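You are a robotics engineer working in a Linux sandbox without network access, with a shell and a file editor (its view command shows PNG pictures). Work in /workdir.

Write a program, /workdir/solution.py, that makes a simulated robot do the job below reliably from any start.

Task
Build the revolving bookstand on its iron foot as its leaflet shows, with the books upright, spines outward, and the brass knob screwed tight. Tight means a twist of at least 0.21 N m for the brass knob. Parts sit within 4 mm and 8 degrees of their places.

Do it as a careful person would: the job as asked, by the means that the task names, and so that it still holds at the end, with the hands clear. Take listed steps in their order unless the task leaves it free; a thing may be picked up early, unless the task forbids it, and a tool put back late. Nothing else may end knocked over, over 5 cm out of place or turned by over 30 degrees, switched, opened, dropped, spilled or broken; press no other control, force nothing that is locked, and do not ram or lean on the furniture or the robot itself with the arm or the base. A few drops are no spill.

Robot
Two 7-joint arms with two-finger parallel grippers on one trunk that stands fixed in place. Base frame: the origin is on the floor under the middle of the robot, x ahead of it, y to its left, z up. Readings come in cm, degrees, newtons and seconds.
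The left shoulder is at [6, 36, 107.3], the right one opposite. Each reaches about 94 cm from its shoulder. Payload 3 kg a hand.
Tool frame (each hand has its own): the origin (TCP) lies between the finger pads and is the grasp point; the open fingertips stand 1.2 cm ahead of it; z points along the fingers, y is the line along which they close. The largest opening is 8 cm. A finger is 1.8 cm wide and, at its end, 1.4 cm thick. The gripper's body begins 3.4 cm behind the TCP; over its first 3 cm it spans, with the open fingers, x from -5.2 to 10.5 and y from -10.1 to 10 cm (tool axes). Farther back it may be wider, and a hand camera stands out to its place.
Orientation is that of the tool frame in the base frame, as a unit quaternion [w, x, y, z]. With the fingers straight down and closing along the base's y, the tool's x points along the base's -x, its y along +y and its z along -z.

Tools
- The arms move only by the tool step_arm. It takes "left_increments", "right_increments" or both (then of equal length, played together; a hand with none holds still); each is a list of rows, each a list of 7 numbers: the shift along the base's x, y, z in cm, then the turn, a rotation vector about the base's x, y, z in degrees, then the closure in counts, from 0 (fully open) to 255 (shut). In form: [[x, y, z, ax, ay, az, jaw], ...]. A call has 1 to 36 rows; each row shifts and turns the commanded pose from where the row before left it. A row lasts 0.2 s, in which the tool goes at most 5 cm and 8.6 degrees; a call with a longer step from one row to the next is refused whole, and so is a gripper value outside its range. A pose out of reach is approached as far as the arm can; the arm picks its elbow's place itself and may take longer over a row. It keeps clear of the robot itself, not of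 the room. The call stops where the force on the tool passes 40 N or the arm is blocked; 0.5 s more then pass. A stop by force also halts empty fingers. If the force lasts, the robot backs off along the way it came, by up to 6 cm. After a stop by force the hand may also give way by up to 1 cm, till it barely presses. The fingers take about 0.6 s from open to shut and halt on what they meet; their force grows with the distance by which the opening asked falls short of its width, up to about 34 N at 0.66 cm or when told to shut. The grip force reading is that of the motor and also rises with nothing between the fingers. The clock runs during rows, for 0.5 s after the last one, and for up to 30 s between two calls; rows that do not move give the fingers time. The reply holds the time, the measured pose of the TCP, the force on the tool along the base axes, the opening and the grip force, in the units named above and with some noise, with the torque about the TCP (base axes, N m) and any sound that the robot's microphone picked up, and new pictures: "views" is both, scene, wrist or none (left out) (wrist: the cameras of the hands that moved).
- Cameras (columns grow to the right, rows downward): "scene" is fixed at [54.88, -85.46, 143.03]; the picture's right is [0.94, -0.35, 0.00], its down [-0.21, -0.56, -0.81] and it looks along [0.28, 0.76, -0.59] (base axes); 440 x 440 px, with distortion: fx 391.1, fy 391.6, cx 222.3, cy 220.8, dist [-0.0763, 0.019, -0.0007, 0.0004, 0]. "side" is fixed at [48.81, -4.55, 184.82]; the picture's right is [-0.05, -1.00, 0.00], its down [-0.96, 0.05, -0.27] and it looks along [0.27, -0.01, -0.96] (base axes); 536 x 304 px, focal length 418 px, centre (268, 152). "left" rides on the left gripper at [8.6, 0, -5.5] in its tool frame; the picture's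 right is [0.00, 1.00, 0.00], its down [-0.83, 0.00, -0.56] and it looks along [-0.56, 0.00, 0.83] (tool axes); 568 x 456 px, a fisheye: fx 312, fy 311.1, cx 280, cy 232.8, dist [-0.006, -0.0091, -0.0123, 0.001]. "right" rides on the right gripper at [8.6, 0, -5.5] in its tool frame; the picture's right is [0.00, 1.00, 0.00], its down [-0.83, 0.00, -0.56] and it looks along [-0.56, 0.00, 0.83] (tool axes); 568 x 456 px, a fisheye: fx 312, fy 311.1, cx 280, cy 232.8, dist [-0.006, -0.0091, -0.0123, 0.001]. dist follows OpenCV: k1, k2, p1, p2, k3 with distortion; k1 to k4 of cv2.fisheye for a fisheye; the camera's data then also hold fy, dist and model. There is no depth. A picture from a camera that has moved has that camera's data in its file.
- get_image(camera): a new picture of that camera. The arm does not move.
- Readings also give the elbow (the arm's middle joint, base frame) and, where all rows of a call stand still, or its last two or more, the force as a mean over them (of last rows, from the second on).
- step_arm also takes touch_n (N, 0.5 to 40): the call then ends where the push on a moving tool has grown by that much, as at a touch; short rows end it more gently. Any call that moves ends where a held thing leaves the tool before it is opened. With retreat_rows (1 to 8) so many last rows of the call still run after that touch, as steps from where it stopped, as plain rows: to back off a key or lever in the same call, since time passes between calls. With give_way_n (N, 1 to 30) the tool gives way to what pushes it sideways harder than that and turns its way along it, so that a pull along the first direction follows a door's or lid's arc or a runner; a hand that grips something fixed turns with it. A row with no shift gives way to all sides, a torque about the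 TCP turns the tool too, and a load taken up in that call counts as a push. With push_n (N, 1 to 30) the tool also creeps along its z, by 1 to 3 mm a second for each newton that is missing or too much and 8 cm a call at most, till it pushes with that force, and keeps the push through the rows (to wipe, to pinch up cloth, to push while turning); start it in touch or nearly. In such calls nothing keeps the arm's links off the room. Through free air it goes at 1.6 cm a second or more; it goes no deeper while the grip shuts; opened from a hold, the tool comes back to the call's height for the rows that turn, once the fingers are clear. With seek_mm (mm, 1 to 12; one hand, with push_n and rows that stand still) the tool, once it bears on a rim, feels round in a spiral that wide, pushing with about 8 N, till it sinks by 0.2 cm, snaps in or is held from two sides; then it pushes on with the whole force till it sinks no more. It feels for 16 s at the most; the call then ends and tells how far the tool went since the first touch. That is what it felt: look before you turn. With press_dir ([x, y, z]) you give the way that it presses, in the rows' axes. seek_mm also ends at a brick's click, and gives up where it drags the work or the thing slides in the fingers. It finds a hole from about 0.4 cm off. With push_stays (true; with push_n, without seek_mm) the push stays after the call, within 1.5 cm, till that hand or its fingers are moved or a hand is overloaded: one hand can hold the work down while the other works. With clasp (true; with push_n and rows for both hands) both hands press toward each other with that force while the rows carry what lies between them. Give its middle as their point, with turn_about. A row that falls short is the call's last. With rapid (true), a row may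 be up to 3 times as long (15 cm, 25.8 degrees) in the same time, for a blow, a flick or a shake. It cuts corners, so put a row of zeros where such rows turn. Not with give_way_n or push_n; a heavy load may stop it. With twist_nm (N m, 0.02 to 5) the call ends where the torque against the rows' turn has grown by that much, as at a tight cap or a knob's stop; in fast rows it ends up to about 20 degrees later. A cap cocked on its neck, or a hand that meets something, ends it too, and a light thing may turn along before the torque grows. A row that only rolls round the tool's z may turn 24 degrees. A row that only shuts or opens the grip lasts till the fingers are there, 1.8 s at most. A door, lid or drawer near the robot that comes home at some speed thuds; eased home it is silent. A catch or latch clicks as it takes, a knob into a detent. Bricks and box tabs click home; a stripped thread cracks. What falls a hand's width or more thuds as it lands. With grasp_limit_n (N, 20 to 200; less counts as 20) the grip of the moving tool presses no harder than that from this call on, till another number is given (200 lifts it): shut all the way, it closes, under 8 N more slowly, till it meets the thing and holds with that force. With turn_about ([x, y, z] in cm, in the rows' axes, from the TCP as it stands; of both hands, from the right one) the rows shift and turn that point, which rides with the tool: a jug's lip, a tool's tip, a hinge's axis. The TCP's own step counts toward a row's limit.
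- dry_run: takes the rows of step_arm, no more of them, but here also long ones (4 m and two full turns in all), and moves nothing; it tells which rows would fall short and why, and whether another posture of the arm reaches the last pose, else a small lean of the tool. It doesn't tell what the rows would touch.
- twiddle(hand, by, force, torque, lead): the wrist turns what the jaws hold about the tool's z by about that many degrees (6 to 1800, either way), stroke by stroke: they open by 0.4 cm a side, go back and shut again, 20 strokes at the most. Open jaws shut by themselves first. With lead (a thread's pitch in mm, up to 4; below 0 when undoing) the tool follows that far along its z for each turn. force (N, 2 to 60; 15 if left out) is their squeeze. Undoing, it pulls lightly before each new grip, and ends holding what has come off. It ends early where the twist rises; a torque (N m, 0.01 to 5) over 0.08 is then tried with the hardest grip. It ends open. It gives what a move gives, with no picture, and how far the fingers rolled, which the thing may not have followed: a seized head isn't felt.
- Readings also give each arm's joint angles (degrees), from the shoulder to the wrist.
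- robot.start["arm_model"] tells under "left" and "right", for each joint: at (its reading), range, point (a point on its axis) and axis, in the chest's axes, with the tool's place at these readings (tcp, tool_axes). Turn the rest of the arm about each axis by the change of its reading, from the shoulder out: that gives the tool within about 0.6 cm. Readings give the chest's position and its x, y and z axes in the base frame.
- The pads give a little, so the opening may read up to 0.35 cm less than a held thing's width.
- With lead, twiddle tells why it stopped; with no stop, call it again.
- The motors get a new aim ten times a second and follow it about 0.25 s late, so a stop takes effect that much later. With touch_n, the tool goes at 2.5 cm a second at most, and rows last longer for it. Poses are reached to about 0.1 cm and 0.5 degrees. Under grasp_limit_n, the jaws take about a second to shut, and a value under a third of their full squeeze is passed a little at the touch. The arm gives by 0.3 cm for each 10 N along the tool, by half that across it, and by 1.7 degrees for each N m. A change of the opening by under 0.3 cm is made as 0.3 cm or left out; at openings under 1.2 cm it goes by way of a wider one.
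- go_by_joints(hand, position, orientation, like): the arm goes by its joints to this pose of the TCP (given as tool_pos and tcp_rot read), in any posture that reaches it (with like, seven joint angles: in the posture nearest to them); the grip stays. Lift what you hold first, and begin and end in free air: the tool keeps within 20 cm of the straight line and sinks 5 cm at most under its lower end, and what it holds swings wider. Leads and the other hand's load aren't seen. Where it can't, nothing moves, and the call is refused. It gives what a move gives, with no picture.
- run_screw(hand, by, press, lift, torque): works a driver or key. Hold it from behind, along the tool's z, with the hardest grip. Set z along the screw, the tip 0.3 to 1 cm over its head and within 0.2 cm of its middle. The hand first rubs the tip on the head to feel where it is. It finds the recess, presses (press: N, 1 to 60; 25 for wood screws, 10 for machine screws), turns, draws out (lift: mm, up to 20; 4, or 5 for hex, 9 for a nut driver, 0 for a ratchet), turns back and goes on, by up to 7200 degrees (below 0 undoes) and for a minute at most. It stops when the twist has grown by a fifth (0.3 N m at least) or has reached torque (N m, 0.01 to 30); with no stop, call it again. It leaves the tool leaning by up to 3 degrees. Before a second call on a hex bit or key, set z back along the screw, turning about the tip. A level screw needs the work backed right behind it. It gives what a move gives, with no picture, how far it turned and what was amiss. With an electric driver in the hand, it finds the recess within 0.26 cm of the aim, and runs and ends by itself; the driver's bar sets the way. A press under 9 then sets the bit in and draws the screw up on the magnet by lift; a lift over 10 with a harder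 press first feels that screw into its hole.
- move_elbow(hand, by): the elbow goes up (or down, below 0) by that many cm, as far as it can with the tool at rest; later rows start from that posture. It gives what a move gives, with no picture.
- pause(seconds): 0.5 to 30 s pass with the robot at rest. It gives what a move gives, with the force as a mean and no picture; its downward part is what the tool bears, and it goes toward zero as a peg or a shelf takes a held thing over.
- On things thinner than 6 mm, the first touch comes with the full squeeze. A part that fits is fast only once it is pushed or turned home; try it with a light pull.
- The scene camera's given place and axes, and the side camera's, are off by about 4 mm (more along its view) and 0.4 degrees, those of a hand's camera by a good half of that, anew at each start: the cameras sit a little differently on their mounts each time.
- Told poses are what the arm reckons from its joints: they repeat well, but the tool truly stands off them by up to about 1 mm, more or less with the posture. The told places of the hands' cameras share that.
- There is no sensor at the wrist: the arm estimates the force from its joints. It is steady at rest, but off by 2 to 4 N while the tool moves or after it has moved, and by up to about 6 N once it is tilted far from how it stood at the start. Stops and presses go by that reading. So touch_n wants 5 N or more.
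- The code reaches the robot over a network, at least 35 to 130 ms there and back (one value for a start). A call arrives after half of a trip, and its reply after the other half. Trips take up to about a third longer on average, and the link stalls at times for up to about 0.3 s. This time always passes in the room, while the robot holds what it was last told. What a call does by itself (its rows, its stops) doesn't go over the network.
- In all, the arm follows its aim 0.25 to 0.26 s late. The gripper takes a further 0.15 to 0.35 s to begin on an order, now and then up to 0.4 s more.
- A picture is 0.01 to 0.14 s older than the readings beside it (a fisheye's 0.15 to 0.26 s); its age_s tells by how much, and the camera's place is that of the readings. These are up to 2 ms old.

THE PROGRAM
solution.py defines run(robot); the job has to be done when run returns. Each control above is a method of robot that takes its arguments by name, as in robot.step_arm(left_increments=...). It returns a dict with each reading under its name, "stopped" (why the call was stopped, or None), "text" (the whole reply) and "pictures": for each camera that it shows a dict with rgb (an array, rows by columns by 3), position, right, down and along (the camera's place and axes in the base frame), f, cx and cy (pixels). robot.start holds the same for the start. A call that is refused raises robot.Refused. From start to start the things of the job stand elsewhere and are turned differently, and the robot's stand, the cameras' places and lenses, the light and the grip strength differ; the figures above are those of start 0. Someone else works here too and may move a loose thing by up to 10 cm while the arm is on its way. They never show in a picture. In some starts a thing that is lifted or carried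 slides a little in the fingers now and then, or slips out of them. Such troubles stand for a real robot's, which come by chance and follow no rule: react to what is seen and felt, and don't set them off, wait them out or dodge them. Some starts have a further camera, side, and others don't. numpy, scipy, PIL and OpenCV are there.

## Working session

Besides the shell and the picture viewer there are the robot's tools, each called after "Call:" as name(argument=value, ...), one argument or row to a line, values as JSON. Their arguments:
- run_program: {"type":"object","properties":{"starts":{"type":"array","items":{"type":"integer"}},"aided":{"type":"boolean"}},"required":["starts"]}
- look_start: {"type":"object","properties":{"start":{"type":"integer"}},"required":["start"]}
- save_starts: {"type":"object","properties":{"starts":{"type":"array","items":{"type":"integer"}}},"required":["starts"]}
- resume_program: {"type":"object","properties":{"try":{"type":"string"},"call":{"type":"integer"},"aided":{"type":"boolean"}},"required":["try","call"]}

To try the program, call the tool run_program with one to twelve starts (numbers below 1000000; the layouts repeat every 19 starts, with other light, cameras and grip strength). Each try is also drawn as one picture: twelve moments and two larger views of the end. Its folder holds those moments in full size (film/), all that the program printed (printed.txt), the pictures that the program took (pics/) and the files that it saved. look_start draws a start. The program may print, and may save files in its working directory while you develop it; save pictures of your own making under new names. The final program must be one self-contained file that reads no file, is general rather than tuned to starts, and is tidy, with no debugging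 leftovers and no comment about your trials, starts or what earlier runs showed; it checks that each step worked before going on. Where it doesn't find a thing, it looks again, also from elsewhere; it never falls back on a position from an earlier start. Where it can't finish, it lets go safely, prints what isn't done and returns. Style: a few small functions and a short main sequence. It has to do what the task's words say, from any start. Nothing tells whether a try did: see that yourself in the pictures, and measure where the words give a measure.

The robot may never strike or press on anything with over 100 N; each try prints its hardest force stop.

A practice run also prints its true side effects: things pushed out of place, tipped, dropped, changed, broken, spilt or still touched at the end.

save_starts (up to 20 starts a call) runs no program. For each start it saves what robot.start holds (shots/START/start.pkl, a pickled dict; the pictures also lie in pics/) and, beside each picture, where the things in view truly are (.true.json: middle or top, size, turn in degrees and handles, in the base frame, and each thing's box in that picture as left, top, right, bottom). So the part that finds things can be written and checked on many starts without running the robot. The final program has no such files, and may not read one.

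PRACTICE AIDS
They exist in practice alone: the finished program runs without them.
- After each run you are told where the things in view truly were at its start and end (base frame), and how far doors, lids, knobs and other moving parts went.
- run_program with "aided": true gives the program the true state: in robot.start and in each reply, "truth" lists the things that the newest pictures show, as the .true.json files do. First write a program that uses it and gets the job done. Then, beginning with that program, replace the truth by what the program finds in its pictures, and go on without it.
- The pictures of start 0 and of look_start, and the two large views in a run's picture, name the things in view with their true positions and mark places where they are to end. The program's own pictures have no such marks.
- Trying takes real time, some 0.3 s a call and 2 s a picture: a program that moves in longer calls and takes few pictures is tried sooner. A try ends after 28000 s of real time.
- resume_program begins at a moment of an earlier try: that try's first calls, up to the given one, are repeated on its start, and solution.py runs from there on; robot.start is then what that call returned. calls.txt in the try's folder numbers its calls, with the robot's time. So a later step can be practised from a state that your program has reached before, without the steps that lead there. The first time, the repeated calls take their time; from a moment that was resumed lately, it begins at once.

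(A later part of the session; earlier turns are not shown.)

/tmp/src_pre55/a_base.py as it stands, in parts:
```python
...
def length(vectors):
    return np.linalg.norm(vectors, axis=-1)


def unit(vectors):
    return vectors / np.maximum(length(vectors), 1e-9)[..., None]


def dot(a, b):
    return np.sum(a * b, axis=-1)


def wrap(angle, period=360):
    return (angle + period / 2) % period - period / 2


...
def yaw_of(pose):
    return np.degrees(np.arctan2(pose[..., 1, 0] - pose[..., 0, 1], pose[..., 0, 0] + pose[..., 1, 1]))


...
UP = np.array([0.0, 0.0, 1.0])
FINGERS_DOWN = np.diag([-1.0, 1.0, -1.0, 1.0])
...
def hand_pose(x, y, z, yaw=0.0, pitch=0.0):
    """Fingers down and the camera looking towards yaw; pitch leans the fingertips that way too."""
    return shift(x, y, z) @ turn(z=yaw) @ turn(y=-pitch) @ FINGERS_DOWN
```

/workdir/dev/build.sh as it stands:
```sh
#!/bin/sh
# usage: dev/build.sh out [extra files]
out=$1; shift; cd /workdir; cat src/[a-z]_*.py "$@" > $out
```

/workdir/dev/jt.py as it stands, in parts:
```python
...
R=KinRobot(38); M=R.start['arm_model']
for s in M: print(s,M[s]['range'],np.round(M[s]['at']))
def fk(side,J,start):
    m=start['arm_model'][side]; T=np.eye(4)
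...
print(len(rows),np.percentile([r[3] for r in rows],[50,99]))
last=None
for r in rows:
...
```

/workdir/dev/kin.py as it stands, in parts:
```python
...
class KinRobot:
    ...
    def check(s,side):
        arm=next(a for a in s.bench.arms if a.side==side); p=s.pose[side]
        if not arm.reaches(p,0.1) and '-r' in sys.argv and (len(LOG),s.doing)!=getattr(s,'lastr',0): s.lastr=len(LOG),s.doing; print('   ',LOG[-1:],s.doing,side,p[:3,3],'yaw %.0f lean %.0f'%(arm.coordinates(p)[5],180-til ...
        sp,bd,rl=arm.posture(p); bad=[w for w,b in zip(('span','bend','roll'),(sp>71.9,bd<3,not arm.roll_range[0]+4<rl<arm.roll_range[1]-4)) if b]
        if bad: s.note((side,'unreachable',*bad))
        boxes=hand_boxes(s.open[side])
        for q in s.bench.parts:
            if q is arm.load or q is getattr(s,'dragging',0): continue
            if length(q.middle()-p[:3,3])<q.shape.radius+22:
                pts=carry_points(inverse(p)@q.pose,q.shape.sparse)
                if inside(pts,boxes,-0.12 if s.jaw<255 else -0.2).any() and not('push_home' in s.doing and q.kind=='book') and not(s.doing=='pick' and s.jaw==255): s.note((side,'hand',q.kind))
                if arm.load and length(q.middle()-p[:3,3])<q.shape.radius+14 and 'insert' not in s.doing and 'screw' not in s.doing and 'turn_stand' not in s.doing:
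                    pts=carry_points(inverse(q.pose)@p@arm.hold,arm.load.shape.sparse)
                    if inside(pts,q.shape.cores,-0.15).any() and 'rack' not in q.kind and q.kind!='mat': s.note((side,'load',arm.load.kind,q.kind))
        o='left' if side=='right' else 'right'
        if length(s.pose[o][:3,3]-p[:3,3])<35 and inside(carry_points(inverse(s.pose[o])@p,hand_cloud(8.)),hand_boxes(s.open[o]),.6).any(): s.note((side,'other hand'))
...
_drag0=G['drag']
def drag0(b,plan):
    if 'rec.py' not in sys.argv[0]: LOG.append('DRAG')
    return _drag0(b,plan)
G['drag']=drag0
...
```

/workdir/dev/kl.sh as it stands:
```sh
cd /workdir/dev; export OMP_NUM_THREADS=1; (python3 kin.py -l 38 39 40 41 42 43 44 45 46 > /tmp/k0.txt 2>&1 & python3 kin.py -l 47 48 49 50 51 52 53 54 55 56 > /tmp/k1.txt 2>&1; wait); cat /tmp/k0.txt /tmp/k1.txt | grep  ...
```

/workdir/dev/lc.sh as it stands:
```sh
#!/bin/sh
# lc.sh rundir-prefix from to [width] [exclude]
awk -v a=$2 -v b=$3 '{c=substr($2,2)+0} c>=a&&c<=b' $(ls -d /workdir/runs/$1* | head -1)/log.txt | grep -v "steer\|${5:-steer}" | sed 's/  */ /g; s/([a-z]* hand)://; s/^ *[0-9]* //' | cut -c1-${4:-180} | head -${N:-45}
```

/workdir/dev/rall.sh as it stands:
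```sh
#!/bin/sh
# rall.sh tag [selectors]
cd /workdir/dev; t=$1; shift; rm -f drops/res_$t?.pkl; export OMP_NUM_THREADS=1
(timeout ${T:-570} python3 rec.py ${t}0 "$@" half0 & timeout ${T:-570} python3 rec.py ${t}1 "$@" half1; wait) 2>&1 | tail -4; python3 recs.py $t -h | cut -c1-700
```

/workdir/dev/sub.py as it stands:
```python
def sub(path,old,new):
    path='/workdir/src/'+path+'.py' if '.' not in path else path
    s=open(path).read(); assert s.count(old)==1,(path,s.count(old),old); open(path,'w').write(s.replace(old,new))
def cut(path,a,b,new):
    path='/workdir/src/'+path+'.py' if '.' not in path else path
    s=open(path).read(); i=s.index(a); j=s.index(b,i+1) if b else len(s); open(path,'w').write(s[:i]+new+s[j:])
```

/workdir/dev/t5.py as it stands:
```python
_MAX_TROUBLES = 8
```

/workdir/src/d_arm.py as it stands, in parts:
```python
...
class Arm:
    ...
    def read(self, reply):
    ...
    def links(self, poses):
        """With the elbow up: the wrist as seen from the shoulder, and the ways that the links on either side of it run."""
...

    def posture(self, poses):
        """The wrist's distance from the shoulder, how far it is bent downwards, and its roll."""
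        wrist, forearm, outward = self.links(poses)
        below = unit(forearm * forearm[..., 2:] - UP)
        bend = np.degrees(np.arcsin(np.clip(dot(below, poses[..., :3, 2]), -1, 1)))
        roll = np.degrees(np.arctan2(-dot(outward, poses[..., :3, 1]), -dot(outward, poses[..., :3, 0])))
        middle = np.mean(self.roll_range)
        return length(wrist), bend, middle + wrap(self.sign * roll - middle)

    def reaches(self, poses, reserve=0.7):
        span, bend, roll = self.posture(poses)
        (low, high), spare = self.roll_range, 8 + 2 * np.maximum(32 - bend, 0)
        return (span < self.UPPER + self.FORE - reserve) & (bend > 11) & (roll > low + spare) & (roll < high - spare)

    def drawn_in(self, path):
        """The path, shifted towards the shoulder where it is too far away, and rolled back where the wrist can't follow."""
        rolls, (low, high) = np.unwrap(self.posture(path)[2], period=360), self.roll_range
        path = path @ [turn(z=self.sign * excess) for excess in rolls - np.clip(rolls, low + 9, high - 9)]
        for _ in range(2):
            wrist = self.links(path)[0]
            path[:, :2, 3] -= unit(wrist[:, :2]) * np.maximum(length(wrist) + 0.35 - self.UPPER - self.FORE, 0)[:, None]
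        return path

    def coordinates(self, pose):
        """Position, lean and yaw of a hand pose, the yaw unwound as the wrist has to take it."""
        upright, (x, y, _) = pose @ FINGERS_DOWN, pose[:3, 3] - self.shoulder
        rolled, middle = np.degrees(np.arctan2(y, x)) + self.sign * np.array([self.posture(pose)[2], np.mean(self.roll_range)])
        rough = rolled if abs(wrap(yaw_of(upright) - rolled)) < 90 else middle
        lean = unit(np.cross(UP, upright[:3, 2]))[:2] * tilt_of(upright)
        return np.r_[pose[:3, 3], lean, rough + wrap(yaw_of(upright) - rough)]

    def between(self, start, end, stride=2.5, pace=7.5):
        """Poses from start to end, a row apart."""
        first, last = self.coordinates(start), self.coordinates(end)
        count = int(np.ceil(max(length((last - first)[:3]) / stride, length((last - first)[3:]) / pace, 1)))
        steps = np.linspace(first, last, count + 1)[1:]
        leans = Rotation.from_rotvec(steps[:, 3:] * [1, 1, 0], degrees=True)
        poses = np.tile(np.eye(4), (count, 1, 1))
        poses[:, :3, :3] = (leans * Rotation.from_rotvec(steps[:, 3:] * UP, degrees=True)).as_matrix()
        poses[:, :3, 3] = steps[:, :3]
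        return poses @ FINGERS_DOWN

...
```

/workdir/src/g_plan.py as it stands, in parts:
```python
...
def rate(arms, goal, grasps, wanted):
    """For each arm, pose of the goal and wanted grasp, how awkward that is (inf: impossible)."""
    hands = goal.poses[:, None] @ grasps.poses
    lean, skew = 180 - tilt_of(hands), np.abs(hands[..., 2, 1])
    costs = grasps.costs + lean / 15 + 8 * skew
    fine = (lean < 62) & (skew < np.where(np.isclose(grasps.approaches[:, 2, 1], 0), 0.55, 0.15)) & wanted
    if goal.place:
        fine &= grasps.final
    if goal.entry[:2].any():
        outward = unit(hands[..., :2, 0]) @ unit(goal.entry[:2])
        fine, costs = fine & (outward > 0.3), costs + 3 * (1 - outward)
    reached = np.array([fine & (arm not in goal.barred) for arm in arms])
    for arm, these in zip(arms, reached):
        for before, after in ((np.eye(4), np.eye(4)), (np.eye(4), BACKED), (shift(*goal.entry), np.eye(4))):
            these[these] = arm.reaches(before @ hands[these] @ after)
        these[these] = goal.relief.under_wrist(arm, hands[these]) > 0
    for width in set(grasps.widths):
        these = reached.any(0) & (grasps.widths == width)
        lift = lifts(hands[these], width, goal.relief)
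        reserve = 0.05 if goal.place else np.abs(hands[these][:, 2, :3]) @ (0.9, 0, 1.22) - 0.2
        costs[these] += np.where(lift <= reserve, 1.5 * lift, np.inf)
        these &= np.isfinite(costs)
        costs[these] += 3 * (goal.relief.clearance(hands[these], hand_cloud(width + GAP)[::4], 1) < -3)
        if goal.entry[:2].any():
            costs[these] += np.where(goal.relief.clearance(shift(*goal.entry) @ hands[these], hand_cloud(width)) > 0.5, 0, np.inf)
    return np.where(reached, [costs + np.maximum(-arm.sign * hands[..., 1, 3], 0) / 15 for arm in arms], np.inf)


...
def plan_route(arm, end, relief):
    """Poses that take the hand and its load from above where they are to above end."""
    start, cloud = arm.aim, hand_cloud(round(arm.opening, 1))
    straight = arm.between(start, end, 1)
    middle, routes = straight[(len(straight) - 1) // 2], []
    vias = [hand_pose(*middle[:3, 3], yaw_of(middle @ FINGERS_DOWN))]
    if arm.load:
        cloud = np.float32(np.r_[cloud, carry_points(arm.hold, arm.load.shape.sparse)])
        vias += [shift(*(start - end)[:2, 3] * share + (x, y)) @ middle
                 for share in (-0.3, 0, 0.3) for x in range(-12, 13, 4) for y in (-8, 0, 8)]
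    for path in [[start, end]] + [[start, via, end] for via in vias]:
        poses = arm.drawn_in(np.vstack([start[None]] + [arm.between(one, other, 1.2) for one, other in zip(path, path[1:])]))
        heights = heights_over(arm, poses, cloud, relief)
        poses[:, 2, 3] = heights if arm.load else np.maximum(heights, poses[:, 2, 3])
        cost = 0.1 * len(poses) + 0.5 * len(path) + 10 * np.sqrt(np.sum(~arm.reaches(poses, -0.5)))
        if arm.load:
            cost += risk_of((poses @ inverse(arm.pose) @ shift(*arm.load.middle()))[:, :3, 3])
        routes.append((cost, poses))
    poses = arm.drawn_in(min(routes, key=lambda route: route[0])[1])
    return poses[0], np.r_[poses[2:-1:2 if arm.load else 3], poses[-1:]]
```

View /workdir/v/k52.png

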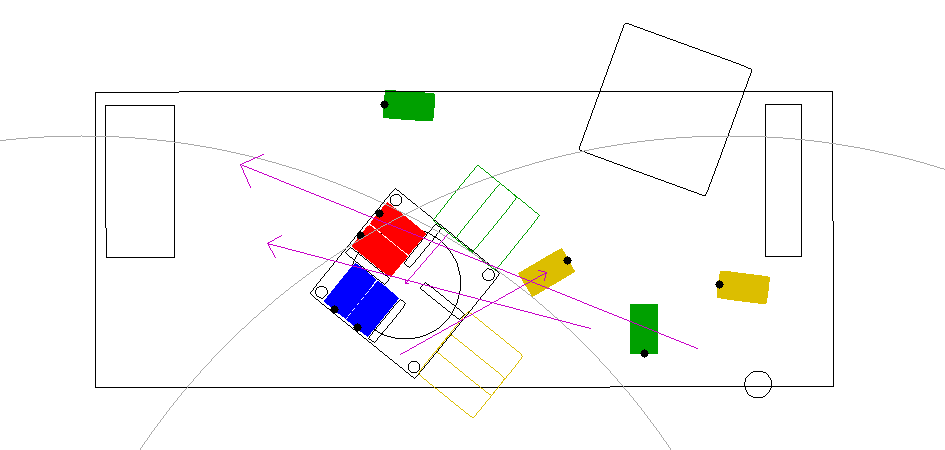

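```bash
cd /workdir/dev && export OMP_NUM_THREADS=1 && python3 - <<'EOF'
s=open('jt.py').read(); s=s[:s.index('last=None')]; open('jt.py','w').write(s.replace("for s in M: print(s,M[s]['range'],np.round(M[s]['at']))\n",""))
EOF
cat > _a.py <<'EOF'
from jt import *
last=None
for r in rows:
    if r[6]<9 and (not last or r[0]!=last[0] or r[1]>last[1]+1):
        print(r[0][:3],r[0][-2:],*r[1:3],'lean %.0f span %.1f bend %.0f j5 %.0f roll %.0f |'%r[4:9],np.round(r[9:]).astype(int)); last=r
EOF
python3 _a.py | head -50; sh lc.sh 055_start90 40 75 160 | head -24
```

```text
10195 [0.06 0.13]
051 81 258 l lean 39 span 59.6 bend 8 j5 -77 roll 66 | [-2 45 13 97 61 16 75]
051 81 261 l lean 38 span 62.6 bend 7 j5 -82 roll 62 | [ 0 54 14 89 61 14 74]
051 81 263 l lean 38 span 62.0 bend 7 j5 -79 roll 65 | [ 0 52 13 91 61 15 76]
051 82 305 l lean 53 span 65.3 bend 6 j5 82 roll -75 | [ 28  61 -24  78 -60  28 -82]
051 82 308 l lean 53 span 66.4 bend 6 j5 82 roll -75 | [ 26  64 -24  74 -59  28 -82]
051 82 310 l lean 53 span 64.2 bend 6 j5 82 roll -73 | [ 30  58 -24  82 -61  29 -79]
051 82 369 l lean 53 span 65.1 bend 5 j5 83 roll -75 | [ 37  65 -36  80 -44  22 -88]
051 82 372 l lean 53 span 66.3 bend 6 j5 82 roll -75 | [ 34  67 -35  76 -43  22 -88]
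051 82 374 l lean 53 span 64.1 bend 5 j5 83 roll -73 | [ 40  61 -37  84 -45  22 -86]
051 82 441 l lean 60 span 62.1 bend -3 j5 -96 roll 48 | [-13  55  26  88  78  30  50]
051 82 444 l lean 60 span 62.5 bend -4 j5 -96 roll 47 | [-12  57  26  86  78  30  49]
051 82 446 l lean 59 span 62.7 bend -3 j5 -95 roll 49 | [-12  58  26  86  77  30  51]
051 82 449 l lean 59 span 60.8 bend -3 j5 -95 roll 48 | [-15  53  26  92  78  32  50]
051 83 361 r lean 60 span 50.7 bend 9 j5 80 roll 27 | [-57  44  32 119  63  44  33]
051 83 363 r lean 60 span 51.6 bend 6 j5 84 roll 26 | [-54  48  33 117  65  41  32]
051 83 365 r lean 60 span 51.0 bend 6 j5 83 roll 28 | [-55  45  34 118  65  42  33]
054 90 46 l lean 52 span 68.0 bend 7 j5 108 roll -49 | [ 36  57 -23  76 -61   2 -80]
054 90 48 l lean 60 span 70.3 bend 0 j5 112 roll -57 | [ 40  74 -34  57 -66   2 -74]
054 90 50 l lean 60 span 70.8 bend -4 j5 59 roll -111 | [ 30  84 -21  38 -56  10 -94]
054 90 52 l lean 60 span 70.4 bend -5 j5 57 roll -114 | [ 30  80 -21  42 -58   9 -93]
054 90 54 l lean 60 span 60.4 bend -18 j5 154 roll -19 | [  25   47   17   94 -150   25  -35]
054 90 56 l lean 61 span 60.2 bend -20 j5 155 roll -17 | [  24   48   18   95 -152   27  -33]
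054 90 58 l lean 61 span 60.3 bend -20 j5 156 roll -17 | [  25   49   18   94 -153   28  -33]
054 90 1244 r lean 57 span 42.0 bend -37 j5 154 roll 10 | [ -82   99   61  131 -163   28 -121]
054 90 1246 r lean 57 span 41.4 bend -35 j5 154 roll 11 | [ -80   93   63  133 -162   28 -115]
055 90 46 l lean 52 span 68.0 bend 7 j5 108 roll -50 | [ 36  58 -24  75 -61   2 -80]
055 90 48 l lean 60 span 70.5 bend 1 j5 112 roll -58 | [ 39  74 -34  56 -65   2 -75]
055 90 50 l lean 60 span 70.9 bend -4 j5 59 roll -112 | [ 30  84 -21  38 -56  10 -95]
055 90 52 l lean 60 span 70.4 bend -5 j5 57 roll -113 | [ 31  80 -21  42 -57   9 -94]
055 90 54 l lean 59 span 60.3 bend -17 j5 155 roll -18 | [  16   49   27   96 -149   27  -44]
055 90 56 l lean 59 span 60.4 bend -18 j5 155 roll -18 | [  16   50   27   95 -150   28  -43]
055 90 58 l lean 59 span 60.5 bend -18 j5 156 roll -17 | [  16   51   27   95 -151   28  -42]
055 93 105 r lean 30 span 46.5 bend 7 j5 83 roll -115 | [  20   24  -28  128   83   26 -109]
055 93 108 r lean 30 span 49.8 bend 5 j5 96 roll -127 | [  18   32  -25  123   91   26 -114]
055 93 110 r lean 30 span 49.0 bend 6 j5 91 roll -122 | [  19   29  -26  124   88   26 -111]
055 94 491 l lean 60 span 61.4 bend -1 j5 -92 roll -128 | [  -6   49   16   90   82   37 -127]
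055 94 493 l lean 60 span 61.7 bend -1 j5 -93 roll -130 | [  -6   50   16   89   82   37 -128]
055 94 495 l lean 60 span 61.8 bend -1 j5 -93 roll -130 | [  -6   51   16   88   83   37 -129]
055 94 498 l lean 60 span 60.0 bend -1 j5 -92 roll -131 | [  -9   46   16   94   83   39 -130]
055 94 681 l lean 45 span 48.4 bend 3 j5 -86 roll 38 | [-22  32  18 123  79  32  41]
055 94 684 l lean 45 span 50.5 bend 1 j5 -90 roll 35 | [-20  39  19 118  82  30  37]
055 94 686 l lean 45 span 50.0 bend 2 j5 -89 roll 37 | [-20  36  19 120  80  31  40]
055 94 803 l lean 59 span 65.7 bend -1 j5 93 roll -58 | [ 58  59 -19  75 -77  29 -61]
055 94 806 l lean 58 span 66.6 bend -1 j5 94 roll -56 | [ 58  64 -18  71 -78  29 -59]
055 94 808 l lean 58 span 66.8 bend -2 j5 94 roll -56 | [ 57  65 -18  70 -78  29 -59]
055 94 945 r lean 35 span 45.5 bend 0 j5 100 roll -98 | [ 16  22   7 130  92  18 -90]
055 94 947 r lean 46 span 44.3 bend -10 j5 113 roll 31 | [ -32   45   33  135  -60  -23 -190]
055 94 949 r lean 46 span 46.8 bend -11 j5 116 roll 29 | [ -26   50   30  130  -57  -24 -192]
055 94 951 r lean 46 span 46.2 bend -10 j5 114 roll 32 | [ -28   48   32  131  -59  -22 -189]
c43 -> confirm yellow book [70.00 -15.69 74.90 y-59.1 t0.0] s0.82/61 T[ 0.1 0.11 -0. ]
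c43 follow left green book ASIDE cost 23.6 [88.31 -0.43 74.90 y85.8 t0.0] -> [62.25 -12.25 74.90 y60.0 t0.0]
c43 pick w5.5 s5.5 g[0. 0. 6.5]
c49 -> confirm green book [88.23 -0.52 74.90 y85.9 t0.0] s0.85/50 
c51 -> pick True o5.50 [88.16 -0.61 81.44 y175.9 t60.1]
c53 -> look_at_load s0.76/29 dhold [ 0.05 0.13 0.06 0.25 0.61 -0.34]
c54 set_down 
c55 -> look_at_load s0.86/29 dhold [ 0.07 0.14 0.08 0.26 0.79 -0.28]
c60 -> confirm green book [62.16 -12.24 74.90 y59.8 t0.0] s0.83/50 
c60 follow right foot ASIDE cost 0.0 [74.00 -4.56 74.92 y-180.0 t0.0] -> [69.00 -2.00 74.90 y58.5 t0.0]
c60 pick w1.2 s1.2 g[0. 0. 3.7]
c67 -> confirm foot [74.00 -4.69 74.92 y-180.0 t0.0] s0.65/92 T[-0. -0.09 0.06]
c69 -> pick True o1.18 [74.01 -4.73 78.70 y179.9 t0.1]
c71 -> look_at_load s0.56/69 dhold [ 0.04 0.12 0. -0.33 -0.24 0. ]
c72 set_down 
c73 -> look_at_load s0.53/72 dhold [-0.05 0.12 0. -0.04 -0.99 0.01]
```

```bash
cd /workdir/dev && cat > _e.py <<'EOF'
from sub import *
cut('d_arm','    def posture(self, poses):','    def coordinates','''    def posture(self, poses):
        """The wrist's distance from the shoulder, its bend and its roll."""
        wrist, forearm, outward = self.links(poses)
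        bend = np.degrees(np.arccos(np.clip(dot(forearm, poses[..., :3, 2]), -1, 1)))
        roll = np.degrees(np.arctan2(-dot(outward, poses[..., :3, 1]), -dot(outward, poses[..., :3, 0])))
        middle = np.mean(self.roll_range)
        return length(wrist), bend, middle + wrap(self.sign * roll - middle)

    def reaches(self, poses, reserve=0.7):
        span, bend, roll = self.posture(poses)
        (low, high), spare = self.roll_range, 8 + 2 * np.maximum(32 - bend, 0)
        return (span < self.UPPER + self.FORE - reserve) & (bend > 14) & (roll > low + spare) & (roll < high - spare)

    def strain(self, poses):
        """What speaks against poses on the other arm's side, or with the fingers so flat that the forearm has to turn over."""
        forearm = self.links(poses)[1]
        below = unit(forearm * forearm[..., 2:] - UP)
        return np.maximum(-self.sign * poses[..., 1, 3], 0) / 15 + 20 * np.maximum(0.27 - dot(below, poses[..., :3, 2]), 0)

    def drawn_in(self, poses):
        """The poses, those that are too far away shifted towards the shoulder."""
        poses = poses.copy()
        for _ in range(2):
            wrist = self.links(poses)[0]
            poses[:, :2, 3] -= unit(wrist[:, :2]) * np.maximum(length(wrist) + 0.35 - self.UPPER - self.FORE, 0)[:, None]
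        return poses

''')
sub('d_arm','''        first, last = self.coordinates(start), self.coordinates(end)
''','''        first, last = self.coordinates(start), self.coordinates(end)
        if length((last - first)[:2]) < 8 and abs(wrap(last[5] - first[5])) < 35:
            last[5] = first[5] + wrap(last[5] - first[5])
''')
sub('g_plan','''    return np.where(reached, [costs + np.maximum(-arm.sign * hands[..., 1, 3], 0) / 15 for arm in arms], np.inf)
''','''    costs = np.where(reached, costs, np.inf)
    for arm, its_costs, these in zip(arms, costs, np.isfinite(costs)):
        its_costs[these] += arm.strain(hands[these])
    return costs
''')
sub('g_plan','''    vias = [hand_pose(*middle[:3, 3], yaw_of(middle @ FINGERS_DOWN))]
''','''    vias = [hand_pose(*middle[:3, 3], yaw_of(middle @ FINGERS_DOWN) + more) for more in (0, -30, 30)]
''')
s=open('kin.py').read()
s=s.replace("(sp>71.9,bd<3,not arm.roll_range[0]+4<rl<arm.roll_range[1]-4)","(sp>71.9,False,bd>14 and not arm.roll_range[0]+4<rl<arm.roll_range[1]-4)")
s=s.replace("    return _drag0(b,plan)","    b.robot.dragging=plan.part; _drag0(b,plan); b.robot.dragging=None")
open('kin.py','w').write(s)
EOF
python3 _e.py; nohup sh -c "sh kl.sh > /tmp/kl.txt; T=3000 sh rall.sh e > /tmp/re.txt" >/dev/null 2>&1 &
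sleep 560; cut -c1-170 /tmp/kl.txt
```

```text
38 cpu 46 carried 269 site [68.5 -0. ] 51 Rb~ Rfoo~ Lshe Rb~ Rb~(15) DD Rp Rp Rp(15) Rp Lb~ Lb Rb Lb Lb Rb Rb Rb~ Rb Rb Rtop(15) Rkno
39 cpu 61 carried 291 site [69. -2.] 57 Rb~ Rb~ Rkno~(15) Rfoo~(15) Lshe(15) Rb~ Rb~(15) DD Rp Rp Rp(15) Rp Lb~ Lb Lb Lb Lb Rb Rb Rb Rb~ Rb Rtop Rkno
40 cpu 49 carried 270 site [68. -4.] 146 Rb~ Lb~ Rfoo~ Lshe(15) Rb~(15) Rb~(15) DD Rp Rp Rp Rp(15) Rb Rb Lb Lb Lb Lb Rb Rb~(30) Rb Rtop Rkno
41 cpu 47 carried 268 site [69. -2.] 147 Rb~ Rb~ Rfoo~(15) Lshe Rb~ Rb~(15) DD Rp Rp Rp(15) Rp Rb Rb Lb Lb Lb Lb Rb Rb Rtop(15) Rkno
42 cpu 55 carried 282 site [68.5 -3. ] 152 Rb~ Lb~ Rb~ Rfoo~ Lshe(15) Rb~(15) Rb~(15) DD Rp Rp Rp(15) Rp Rb Rb Lb Lb Lb Lb~ Lb Rb Rb Rtop Rkno
43 cpu 57 carried 270 site [69. -2.] 147 Rb~ Rb~ Lb~ Rfoo~(15) Lshe Rb~(15) Lb~(15) DD Rp Rp Rp(15) Rp Rb Rb Lb Lb Lb Lb Rb Rb Rtop Rkno
44 cpu 44 carried 287 site [69. -2.] -33 Rb~ Rfoo~ Lshe Lb~ Rb~(30) Rb~(30) Lb~(15) DD Rp Rp Rp(15) Rp Lb Lb Rb Rb~ Rb Rb Rb~(15) Rb Lb Lb Rtop Rkno
45 cpu 46 carried 275 site [68. -4.] -114 Rb~ Rb~ Rfoo~(30) Lshe(15) Rb~ Rb~(15) DD Rp Rp Rp(15) Rp Rb Rb~ Rb Rb Rb Lb Lb Lb Lb Rtop Rkno
46 cpu 46 carried 286 site [69. -2.] 57 Rb~ Rfoo~(15) Lshe Lb~ Rb~ Rb~(30) DD Rp Rp Rp(15) Rp Lb Lb Lb Lb Rb Rb~ Rb Rb Rb Rtop(15) Rkno~(15) Rkno
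47 cpu 52 carried 283 site [68.5  2. ] -132 Lb~ Rfoo~ Rb~ Lshe Lb~ Rb~ Lb~(30) DD Rp Rp Rp(15) Rp Rb Rb Rb Rb Lb~ Lb Lb Lb Lb Rtop(15) Rkno
48 cpu 65 carried 309 site [68.5 -3. ] 56 Lb~ Rb~ Lkno~(15) Rfoo~(30) Lshe Lb~ Rb~ Rb~(15) DD Rp Rp Rp(15) Rp Lb Lb~ Lb Lb Lb Rb Rb Rb Rb Rtop Lkno
49 cpu 61 carried 281 site [68.5 -3. ] 57 Rb~ Rb~ Lkno~ Rfoo~(30) Lshe Lb~ Lb~(30) DD Rp Rp Rp(15) Rp Lb Lb Lb Lb Rb Rb Rb Rb~ Rb Rtop(15) Lkno
50 cpu 69 carried 297 site [69. -2.] -121 Lb~ Rb~ Rfoo~(30) Lshe Lkno~(15) Rb~ Lb~ Lb~(15) DD Rp Rp Rp(15) Rp Rb Rb Rb Rb Lb Lb Lb Lb Rtop(15) Lkno
51 cpu 51 carried 283 site [69. -2.] 57 Rb~ Rb~ Rfoo~(15) Lshe Lb~ Lb~ Rb~(15) DD Rp Rp Rp(15) Rp Lb Lb Lb Lb Rb Rb Rb Rb Rtop Rkno
52 cpu 45 carried 275 site [69. -2.] 57 Rb~ Rb~(60) Rfoo~ Lshe Lb~ Lb~(30) DD Rp Rp Rp(15) Rp Lb Lb Lb Lb Rb Rb Rb Rb Rtop(15) Rkno
53 cpu 58 carried 280 site [68.5 -3. ] 56 Rb~ Lb~ Rb~(30) Rb~ Rfoo~ Lshe Rb~ Rb~(15) DD Rp Rp Rp(15) Rp Lb Lb Lb Lb Rb Rb Rb Rb Rtop(15) Lkno
54 cpu 51 carried 304 site [69. -2.] 57 Rfoo~(30) Lshe Rb~(15) Rb~ DD Rp Rp Rp(15) Rp Lb Lb~ Lb Lb Lb~ Lb Rb Lb~ Rb Lb~ Rb Rb~ Rb Rtop(15) Rkno
55 cpu 49 carried 283 site [68.5  3. ] 46 Lb~ Rb~ Rfoo~ Lshe Rb~(30) Rb~(30) DD Rp Rp Rp(15) Rp Lb Lb~ Lb Lb~ Lb Lb Rb Rb Lb~(30) Rb Rb Rtop(15) Rkno
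56 cpu 42 carried 269 site [69. -2.] 57 Rb~ Rfoo~ Lshe Lb~ Lb~ Rb~(15) DD Rp Rp Rp(15) Rp Rb Lb Lb Lb Rb Rb Rb Rb Rtop Rkno
```

```bash
cd /workdir && rm -rf /tmp/src_56 && cp -r src /tmp/src_56 && sh dev/build.sh solution.py dev/log.py dev/t5.py && python3 -c "import ast;ast.parse(open('solution.py').read())"
```

```text
(no output)
```

Call:
run_program(
  starts=[96,97,98,99,100,101,102,103,104,105],
  aided=true,
)

```text
start 96: the program ran to its end; ended at 2665 s after 1003 calls; force stops 0; side effects: none; picture: runs/056_start96/film.png
truly, at the start (base frame, cm): iron foot middle [80.8, -5.0, 77.4], turned 101.0 degrees; turning shelf middle [82.9, 13.8, 81.6], turned -89.0 degrees; divider panel middle [75.6, 28.4, 79.8], turned -91.0 degrees; divider panel middle [79.9, 28.3, 79.8], turned -91.0 degrees; divider panel middle [84.2, 28.3, 79.8], turned -91.0 degrees; divider panel middle [88.5, 28.2, 79.8], turned -91.0 degrees; corner post middle [74.6, -43.1, 80.1], turned -91.0 degrees; corner post middle [78.9, -43.2, 80.1], turned -91.0 degrees; corner post middle [83.2, -43.2, 80.1], turned -91.0 degrees; corner post middle [87.5, -43.3, 80.1], turned -91.0 degrees; red miniature book middle [59.6, 10.4, 78.7], turned 35.0 degrees; red miniature book middle [66.1, -33.7, 78.7], turned 90.0 degrees; blue miniature book middle [64.9, -21.5, 78.7], turned -91.0 degrees; blue miniature book middle [62.8, 21.6, 78.7], turned -156.0 degrees; yellow miniature book middle [67.1, 4.1, 78.7], turned 124.0 degrees; yellow miniature book middle [64.5, -42.1, 78.7], turned -126.0 degrees
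truly, at the end (base frame, cm): iron foot middle [68.0, -3.9, 77.4], turned 17.0 degrees; turning shelf middle [68.0, -3.9, 83.6], turned 154.0 degrees; divider panel middle [67.0, -8.4, 82.0], turned -116.0 degrees; divider panel middle [69.0, 0.6, 82.0], turned -116.0 degrees; divider panel middle [63.5, -2.9, 82.0], turned 154.0 degrees; divider panel middle [72.5, -4.9, 82.0], turned -26.0 degrees; corner post middle [71.0, -12.8, 82.1], turned -117.0 degrees; corner post middle [59.2, -6.9, 82.1], turned 169.0 degrees; corner post middle [65.0, 4.9, 82.1], turned 79.0 degrees; corner post middle [76.9, -0.9, 82.1], turned -131.0 degrees; red miniature book middle [70.9, -0.4, 82.1], turned 153.0 degrees; red miniature book middle [73.8, -1.9, 82.1], turned 154.0 degrees; blue miniature book middle [64.5, -1.0, 82.1], turned -115.0 degrees; blue miniature book middle [66.0, 1.8, 82.1], turned -116.0 degrees; yellow miniature book middle [62.2, -5.9, 82.1], turned -26.0 degrees; yellow miniature book middle [65.1, -7.4, 82.1], turned -26.0 degrees
the blue book slipped out of the fingers
the divider slipped out of the fingers
the divider slipped out of the fingers
the left hand didn't get through (stopped in row 4 (left hand): the arm was blocked; the commanded pose is now the measured one)
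the left hand didn't get through (stopped in row 2 (left hand): the arm was blocked; the commanded pose is now the measured one)
Done.

start 97: the program ran to its end; ended at 1841 s after 681 calls; force stops 0; side effects: none; picture: runs/056_start97/film.png
truly, at the start (base frame, cm): iron foot middle [73.9, -15.4, 77.4], turned -73.0 degrees; turning shelf middle [81.5, 4.8, 81.6], turned 5.0 degrees; divider panel middle [74.7, 23.6, 79.8], turned -91.0 degrees; divider panel middle [79.0, 23.5, 79.8], turned -91.0 degrees; divider panel middle [83.3, 23.5, 79.8], turned -91.0 degrees; divider panel middle [87.6, 23.5, 79.8], turned -91.0 degrees; corner post middle [74.0, -47.9, 80.1], turned -91.0 degrees; corner post middle [78.3, -47.9, 80.1], turned -91.0 degrees; corner post middle [82.6, -48.0, 80.1], turned -91.0 degrees; corner post middle [86.9, -48.0, 80.1], turned -91.0 degrees; red miniature book middle [65.0, 5.1, 78.7], turned -97.0 degrees; red miniature book middle [64.1, -38.3, 78.7], turned -91.0 degrees; blue miniature book middle [64.2, -26.3, 78.7], turned -91.0 degrees; blue miniature book middle [63.6, -1.4, 78.7], turned 23.0 degrees; yellow miniature book middle [90.3, -14.4, 78.7], turned -13.0 degrees; yellow miniature book middle [61.2, -47.5, 78.7], turned 1.0 degrees
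truly, at the end (base frame, cm): iron foot middle [67.6, -4.0, 77.4], turned 13.0 degrees; turning shelf middle [67.6, -4.1, 83.6], turned 50.0 degrees; divider panel middle [71.7, -6.1, 82.0], turned -40.0 degrees; divider panel middle [63.5, -2.0, 82.0], turned 140.0 degrees; divider panel middle [65.6, -8.1, 82.0], turned -130.0 degrees; divider panel middle [69.6, 0.0, 82.0], turned 50.0 degrees; corner post middle [76.9, -3.3, 82.1], turned -56.0 degrees; corner post middle [58.3, -4.8, 82.1], turned -10.0 degrees; corner post middle [66.9, 5.2, 82.1], turned 139.0 degrees; corner post middle [68.4, -13.4, 82.1], turned -56.0 degrees; red miniature book middle [64.9, -0.5, 82.1], turned -130.0 degrees; red miniature book middle [67.1, 2.1, 82.1], turned -130.0 degrees; blue miniature book middle [61.5, -4.7, 82.1], turned -40.0 degrees; blue miniature book middle [64.0, -6.8, 82.1], turned -40.0 degrees; yellow miniature book middle [68.3, -10.1, 82.1], turned 50.0 degrees; yellow miniature book middle [70.4, -7.7, 82.1], turned 51.0 degrees
Done.

start 98: the program ran to its end; ended at 2132 s after 821 calls; force stops 0; side effects: none; picture: runs/056_start98/film.png
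truly, at the start (base frame, cm): iron foot middle [82.9, -1.7, 77.4], turned 5.0 degrees; turning shelf middle [81.0, 15.0, 81.6], turned -88.0 degrees; divider panel middle [73.5, 29.5, 79.8], turned -90.0 degrees; divider panel middle [77.8, 29.5, 79.8], turned -90.0 degrees; divider panel middle [82.1, 29.5, 79.8], turned -90.0 degrees; divider panel middle [86.4, 29.5, 79.8], turned -90.0 degrees; corner post middle [73.5, -42.0, 80.1], turned -90.0 degrees; corner post middle [77.8, -42.0, 80.1], turned -90.0 degrees; corner post middle [82.1, -42.0, 80.1], turned -90.0 degrees; corner post middle [86.4, -42.0, 80.1], turned -90.0 degrees; red miniature book middle [60.0, 10.8, 78.7], turned 162.0 degrees; red miniature book middle [70.1, -29.0, 78.7], turned -180.0 degrees; blue miniature book middle [65.8, -19.3, 78.7], turned 8.0 degrees; blue miniature book middle [66.0, 11.2, 78.7], turned -8.0 degrees; yellow miniature book middle [61.5, 0.5, 78.7], turned -22.0 degrees; yellow miniature book middle [60.2, -32.8, 78.7], turned -14.0 degrees
truly, at the end (base frame, cm): iron foot middle [69.0, -2.0, 77.4], turned 154.0 degrees; turning shelf middle [68.9, -2.0, 83.6], turned -128.0 degrees; divider panel middle [64.7, -0.1, 82.0], turned 142.0 degrees; divider panel middle [73.1, -3.9, 82.0], turned -38.0 degrees; divider panel middle [67.1, -6.2, 82.0], turned -128.0 degrees; divider panel middle [70.8, 2.2, 82.0], turned 52.0 degrees; corner post middle [78.2, -0.9, 82.1], turned -142.0 degrees; corner post middle [67.8, 7.2, 82.1], turned 98.0 degrees; corner post middle [70.1, -11.2, 82.1], turned 24.0 degrees; corner post middle [59.7, -3.2, 82.1], turned -142.0 degrees; red miniature book middle [66.1, 1.5, 82.1], turned -128.0 degrees; red miniature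 book middle [68.0, 4.2, 82.1], turned -128.0 degrees; blue miniature book middle [62.9, -2.9, 82.1], turned -38.0 degrees; blue miniature book middle [65.4, -4.9, 82.1], turned -38.0 degrees; yellow miniature book middle [69.8, -8.0, 82.1], turned 52.0 degrees; yellow miniature book middle [71.8, -5.5, 82.1], turned 54.0 degrees
the foot slipped out of the fingers
the post slipped out of the fingers
the blue book slipped out of the fingers
the green book slipped out of the fingers
Done.

start 99: the simulator could not run this start; take another

start 100: the simulator could not run this start; take another

start 101: the program did not end by itself; ended at 147 s after 61 calls; force stops 0; side effects: none; picture: runs/056_start101/film.png
truly, at the start (base frame, cm): iron foot middle [76.3, 0.6, 77.4], turned 55.0 degrees; turning shelf middle [82.5, 19.5, 81.6], turned -88.0 degrees; divider panel middle [75.1, 34.1, 79.8], turned -90.0 degrees; divider panel middle [79.4, 34.0, 79.8], turned -90.0 degrees; divider panel middle [83.7, 34.0, 79.8], turned -90.0 degrees; divider panel middle [88.0, 34.0, 79.8], turned -90.0 degrees; corner post middle [74.6, -37.4, 80.1], turned -90.0 degrees; corner post middle [78.9, -37.5, 80.1], turned -90.0 degrees; corner post middle [83.2, -37.5, 80.1], turned -90.0 degrees; corner post middle [87.5, -37.5, 80.1], turned -90.0 degrees; red miniature book middle [60.2, 3.1, 78.7], turned 37.0 degrees; red miniature book middle [64.7, -27.9, 78.7], turned -90.0 degrees; blue miniature book middle [60.7, -15.0, 78.7], turned -16.0 degrees; blue miniature book middle [67.4, 31.2, 78.7], turned 133.0 degrees; yellow miniature book middle [60.4, 17.2, 78.7], turned -56.0 degrees; yellow miniature book middle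 [64.5, -36.8, 78.7], turned -157.0 degrees
truly, at the end (base frame, cm): iron foot middle [68.5, 0.2, 77.4], turned -131.0 degrees; turning shelf middle [82.5, 19.5, 81.6], turned -88.0 degrees; divider panel middle [75.1, 34.1, 79.8], turned -90.0 degrees; divider panel middle [79.4, 34.0, 79.8], turned -90.0 degrees; divider panel middle [83.7, 34.0, 79.8], turned -90.0 degrees; divider panel middle [88.0, 34.0, 79.8], turned -90.0 degrees; corner post middle [74.6, -37.4, 80.1], turned -90.0 degrees; corner post middle [78.9, -37.5, 80.1], turned -90.0 degrees; corner post middle [83.2, -37.5, 80.1], turned -90.0 degrees; corner post middle [87.5, -37.5, 80.1], turned -90.0 degrees; red miniature book middle [72.7, -15.1, 78.7], turned 90.0 degrees; red miniature book middle [64.7, -27.9, 78.7], turned -90.0 degrees; blue miniature book middle [60.7, -15.0, 78.7], turned -16.0 degrees; blue miniature book middle [67.4, 31.2, 78.7], turned 133.0 degrees; yellow miniature book middle [60.4, 17.2, 78.7], turned -56.0 degrees; yellow miniature book middle [64.5, -36.8, 78.7], turned -157.0 degrees

start 102: the program ran to its end; ended at 1595 s after 666 calls; force stops 0; side effects: none; picture: runs/056_start102/film.png
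truly, at the start (base frame, cm): iron foot middle [85.6, -7.8, 77.4], turned -5.0 degrees; turning shelf middle [84.3, 9.2, 81.6], turned 87.0 degrees; divider panel middle [73.5, 29.5, 79.8], turned -90.0 degrees; divider panel middle [77.8, 29.5, 79.8], turned -90.0 degrees; divider panel middle [82.1, 29.5, 79.8], turned -90.0 degrees; divider panel middle [86.4, 29.5, 79.8], turned -90.0 degrees; corner post middle [73.5, -42.0, 80.1], turned -90.0 degrees; corner post middle [77.8, -42.0, 80.1], turned -90.0 degrees; corner post middle [82.1, -42.0, 80.1], turned -90.0 degrees; corner post middle [86.4, -42.0, 80.1], turned -90.0 degrees; red miniature book middle [61.9, -8.8, 78.7], turned 39.0 degrees; red miniature book middle [60.0, -32.2, 78.7], turned 79.0 degrees; blue miniature book middle [71.5, -20.5, 78.7], turned 6.0 degrees; blue miniature book middle [66.4, 2.6, 78.7], turned -98.0 degrees; yellow miniature book middle [60.8, 10.0, 78.7], turned 136.0 degrees; yellow miniature book middle [80.3, -19.3, 78.7], turned 161.0 degrees
truly, at the end (base frame, cm): iron foot middle [68.0, -4.1, 77.4], turned 70.0 degrees; turning shelf middle [67.9, -4.1, 83.6], turned 154.0 degrees; divider panel middle [72.4, -5.0, 82.0], turned -25.0 degrees; divider panel middle [63.5, -3.2, 82.0], turned 154.0 degrees; divider panel middle [67.0, -8.6, 82.0], turned 64.0 degrees; divider panel middle [68.9, 0.4, 82.0], turned 64.0 degrees; corner post middle [71.0, -12.9, 82.1], turned -26.0 degrees; corner post middle [59.1, -7.2, 82.1], turned -169.0 degrees; corner post middle [64.9, 4.7, 82.1], turned -74.0 degrees; corner post middle [76.8, -1.0, 82.1], turned -144.0 degrees; red miniature book middle [62.3, -6.2, 82.1], turned -27.0 degrees; red miniature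 book middle [65.2, -7.7, 82.1], turned -26.0 degrees; blue miniature book middle [71.5, -6.9, 82.1], turned 64.0 degrees; blue miniature book middle [70.2, -9.8, 82.1], turned 64.0 degrees; yellow miniature book middle [73.7, -2.0, 82.1], turned 154.0 degrees; yellow miniature book middle [70.7, -0.6, 82.1], turned 155.0 degrees
Done.

start 103: the program ran to its end; ended at 2657 s after 823 calls; force stops 0; side effects: none; picture: runs/056_start103/film.png
truly, at the start (base frame, cm): iron foot middle [82.9, -2.7, 77.4], turned 99.0 degrees; turning shelf middle [80.4, 15.3, 81.6], turned -87.0 degrees; divider panel middle [72.7, 29.7, 79.8], turned -89.0 degrees; divider panel middle [77.0, 29.8, 79.8], turned -89.0 degrees; divider panel middle [81.3, 29.9, 79.8], turned -89.0 degrees; divider panel middle [85.6, 29.9, 79.8], turned -89.0 degrees; corner post middle [73.9, -41.8, 80.1], turned -89.0 degrees; corner post middle [78.2, -41.7, 80.1], turned -89.0 degrees; corner post middle [82.5, -41.6, 80.1], turned -89.0 degrees; corner post middle [86.8, -41.6, 80.1], turned -89.0 degrees; red miniature book middle [68.1, 13.9, 78.7], turned -145.0 degrees; red miniature book middle [70.7, -33.2, 78.7], turned -117.0 degrees; blue miniature book middle [64.4, -23.0, 78.7], turned -14.0 degrees; blue miniature book middle [65.7, 29.1, 78.7], turned -69.0 degrees; yellow miniature book middle [60.0, -0.6, 78.7], turned 60.0 degrees; yellow miniature book middle [65.6, -40.9, 78.7], turned 52.0 degrees
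truly, at the end (base frame, cm): iron foot middle [69.0, -2.0, 77.4], turned -88.0 degrees; turning shelf middle [69.1, -2.0, 83.6], turned -33.0 degrees; divider panel middle [81.8, 11.9, 79.1], turned 119.0 degrees; divider panel middle [73.4, -3.5, 82.0], turned -33.0 degrees; divider panel middle [64.8, -0.5, 82.0], turned 147.0 degrees; divider panel middle [67.6, -6.3, 82.0], turned -124.0 degrees; corner post middle [73.9, -41.8, 80.1], turned -89.0 degrees; corner post middle [78.2, -41.7, 80.1], turned -89.0 degrees; corner post middle [82.5, -41.6, 80.1], turned -89.0 degrees; corner post middle [86.8, -41.5, 80.1], turned -89.0 degrees; red miniature book middle [68.1, 13.9, 78.7], turned -145.0 degrees; red miniature book middle [76.4, 10.5, 78.7], turned 121.0 degrees; blue miniature book middle [64.4, -23.0, 78.7], turned -14.0 degrees; blue miniature book middle [72.2, -19.6, 78.7], turned -30.0 degrees; yellow miniature book middle [79.7, -16.5, 78.7], turned 1.0 degrees; yellow miniature book middle [71.1, -28.9, 78.7], turned 60.0 degrees
the foot slipped out of the fingers
the divider slipped out of the fingers
the divider slipped out of the fingers
the fingers missed the divider
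can't find a loose divider
can't find a loose divider
no way to take the divider to its place
no way to take the divider to its place
no way to take the divider to its place

start 104: the program ran to its end; ended at 1815 s after 689 calls; force stops 0; side effects: none; picture: runs/056_start104/film.png
truly, at the start (base frame, cm): iron foot middle [77.8, -2.3, 77.4], turned -102.0 degrees; turning shelf middle [81.0, 15.0, 81.6], turned -88.0 degrees; divider panel middle [73.5, 29.5, 79.8], turned -90.0 degrees; divider panel middle [77.8, 29.5, 79.8], turned -90.0 degrees; divider panel middle [82.1, 29.5, 79.8], turned -90.0 degrees; divider panel middle [86.4, 29.5, 79.8], turned -90.0 degrees; corner post middle [73.5, -42.0, 80.1], turned -90.0 degrees; corner post middle [77.8, -42.0, 80.1], turned -90.0 degrees; corner post middle [82.1, -42.0, 80.1], turned -90.0 degrees; corner post middle [86.4, -42.0, 80.1], turned -90.0 degrees; red miniature book middle [58.0, -3.5, 78.7], turned 61.0 degrees; red miniature book middle [65.8, -35.2, 78.7], turned 99.0 degrees; blue miniature book middle [72.8, -28.7, 78.7], turned -77.0 degrees; blue miniature book middle [64.2, 27.8, 78.7], turned 114.0 degrees; yellow miniature book middle [66.8, 10.0, 78.7], turned -141.0 degrees; yellow miniature book middle [74.0, -19.5, 78.7], turned 157.0 degrees
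truly, at the end (base frame, cm): iron foot middle [68.4, 2.1, 77.4], turned 53.0 degrees; turning shelf middle [68.4, 2.1, 83.6], turned 46.0 degrees; divider panel middle [64.4, 4.3, 82.0], turned 136.0 degrees; divider panel middle [72.3, -0.2, 82.0], turned -44.0 degrees; divider panel middle [66.1, -1.9, 82.0], turned -134.0 degrees; divider panel middle [70.7, 6.0, 82.0], turned 46.0 degrees; corner post middle [68.5, -7.3, 82.1], turned 59.0 degrees; corner post middle [59.0, 1.8, 82.1], turned 150.0 degrees; corner post middle [68.1, 11.4, 82.1], turned 18.0 degrees; corner post middle [77.7, 2.3, 82.1], turned -58.0 degrees; red miniature book middle [62.2, 1.8, 82.1], turned -43.0 degrees; red miniature book middle [64.5, -0.5, 82.1], turned -43.0 degrees; blue miniature book middle [70.9, -1.7, 82.1], turned 47.0 degrees; blue miniature book middle [68.6, -4.1, 82.1], turned 47.0 degrees; yellow miniature book middle [74.5, 2.4, 82.1], turned 136.0 degrees; yellow miniature book middle [72.2, 4.6, 82.1], turned 138.0 degrees
Done.

start 105: the program ran to its end; ended at 1772 s after 706 calls; force stops 0; side effects: none; picture: runs/056_start105/film.png
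truly, at the start (base frame, cm): iron foot middle [84.2, -4.1, 77.4], turned 78.0 degrees; turning shelf middle [80.1, 22.7, 81.6], turned 92.0 degrees; divider panel middle [71.8, 35.1, 79.8], turned -89.0 degrees; divider panel middle [76.1, 35.2, 79.8], turned -89.0 degrees; divider panel middle [80.4, 35.2, 79.8], turned -89.0 degrees; divider panel middle [84.7, 35.3, 79.8], turned -89.0 degrees; corner post middle [73.1, -36.4, 80.1], turned -89.0 degrees; corner post middle [77.4, -36.3, 80.1], turned -89.0 degrees; corner post middle [81.7, -36.3, 80.1], turned -89.0 degrees; corner post middle [86.0, -36.2, 80.1], turned -89.0 degrees; red miniature book middle [57.9, 23.8, 78.7], turned -151.0 degrees; red miniature book middle [62.9, -27.1, 78.7], turned -89.0 degrees; blue miniature book middle [64.4, -15.0, 78.7], turned 73.0 degrees; blue miniature book middle [69.8, 11.0, 78.7], turned -92.0 degrees; yellow miniature book middle [63.6, -2.1, 78.7], turned 130.0 degrees; yellow miniature book middle [62.4, -37.5, 78.7], turned 75.0 degrees
truly, at the end (base frame, cm): iron foot middle [69.0, -2.0, 77.4], turned -170.0 degrees; turning shelf middle [69.0, -1.9, 83.6], turned 56.0 degrees; divider panel middle [70.6, 2.4, 82.0], turned 56.0 degrees; divider panel middle [73.3, -3.5, 82.0], turned -34.0 degrees; divider panel middle [64.8, -0.3, 82.0], turned -34.0 degrees; divider panel middle [67.5, -6.2, 82.0], turned 56.0 degrees; corner post middle [78.2, -0.2, 82.1], turned -63.0 degrees; corner post middle [70.8, -11.1, 82.1], turned -138.0 degrees; corner post middle [59.9, -3.7, 82.1], turned -63.0 degrees; corner post middle [67.3, 7.3, 82.1], turned 26.0 degrees; red miniature book middle [72.2, 1.2, 82.1], turned 145.0 degrees; red miniature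 book middle [74.9, -0.7, 82.1], turned 146.0 degrees; blue miniature book middle [66.0, 1.4, 82.1], turned -125.0 degrees; blue miniature book middle [67.8, 4.1, 82.1], turned -125.0 degrees; yellow miniature book middle [65.8, -5.1, 82.1], turned -34.0 degrees; yellow miniature book middle [63.1, -3.1, 82.1], turned -34.0 degrees
Done.
```

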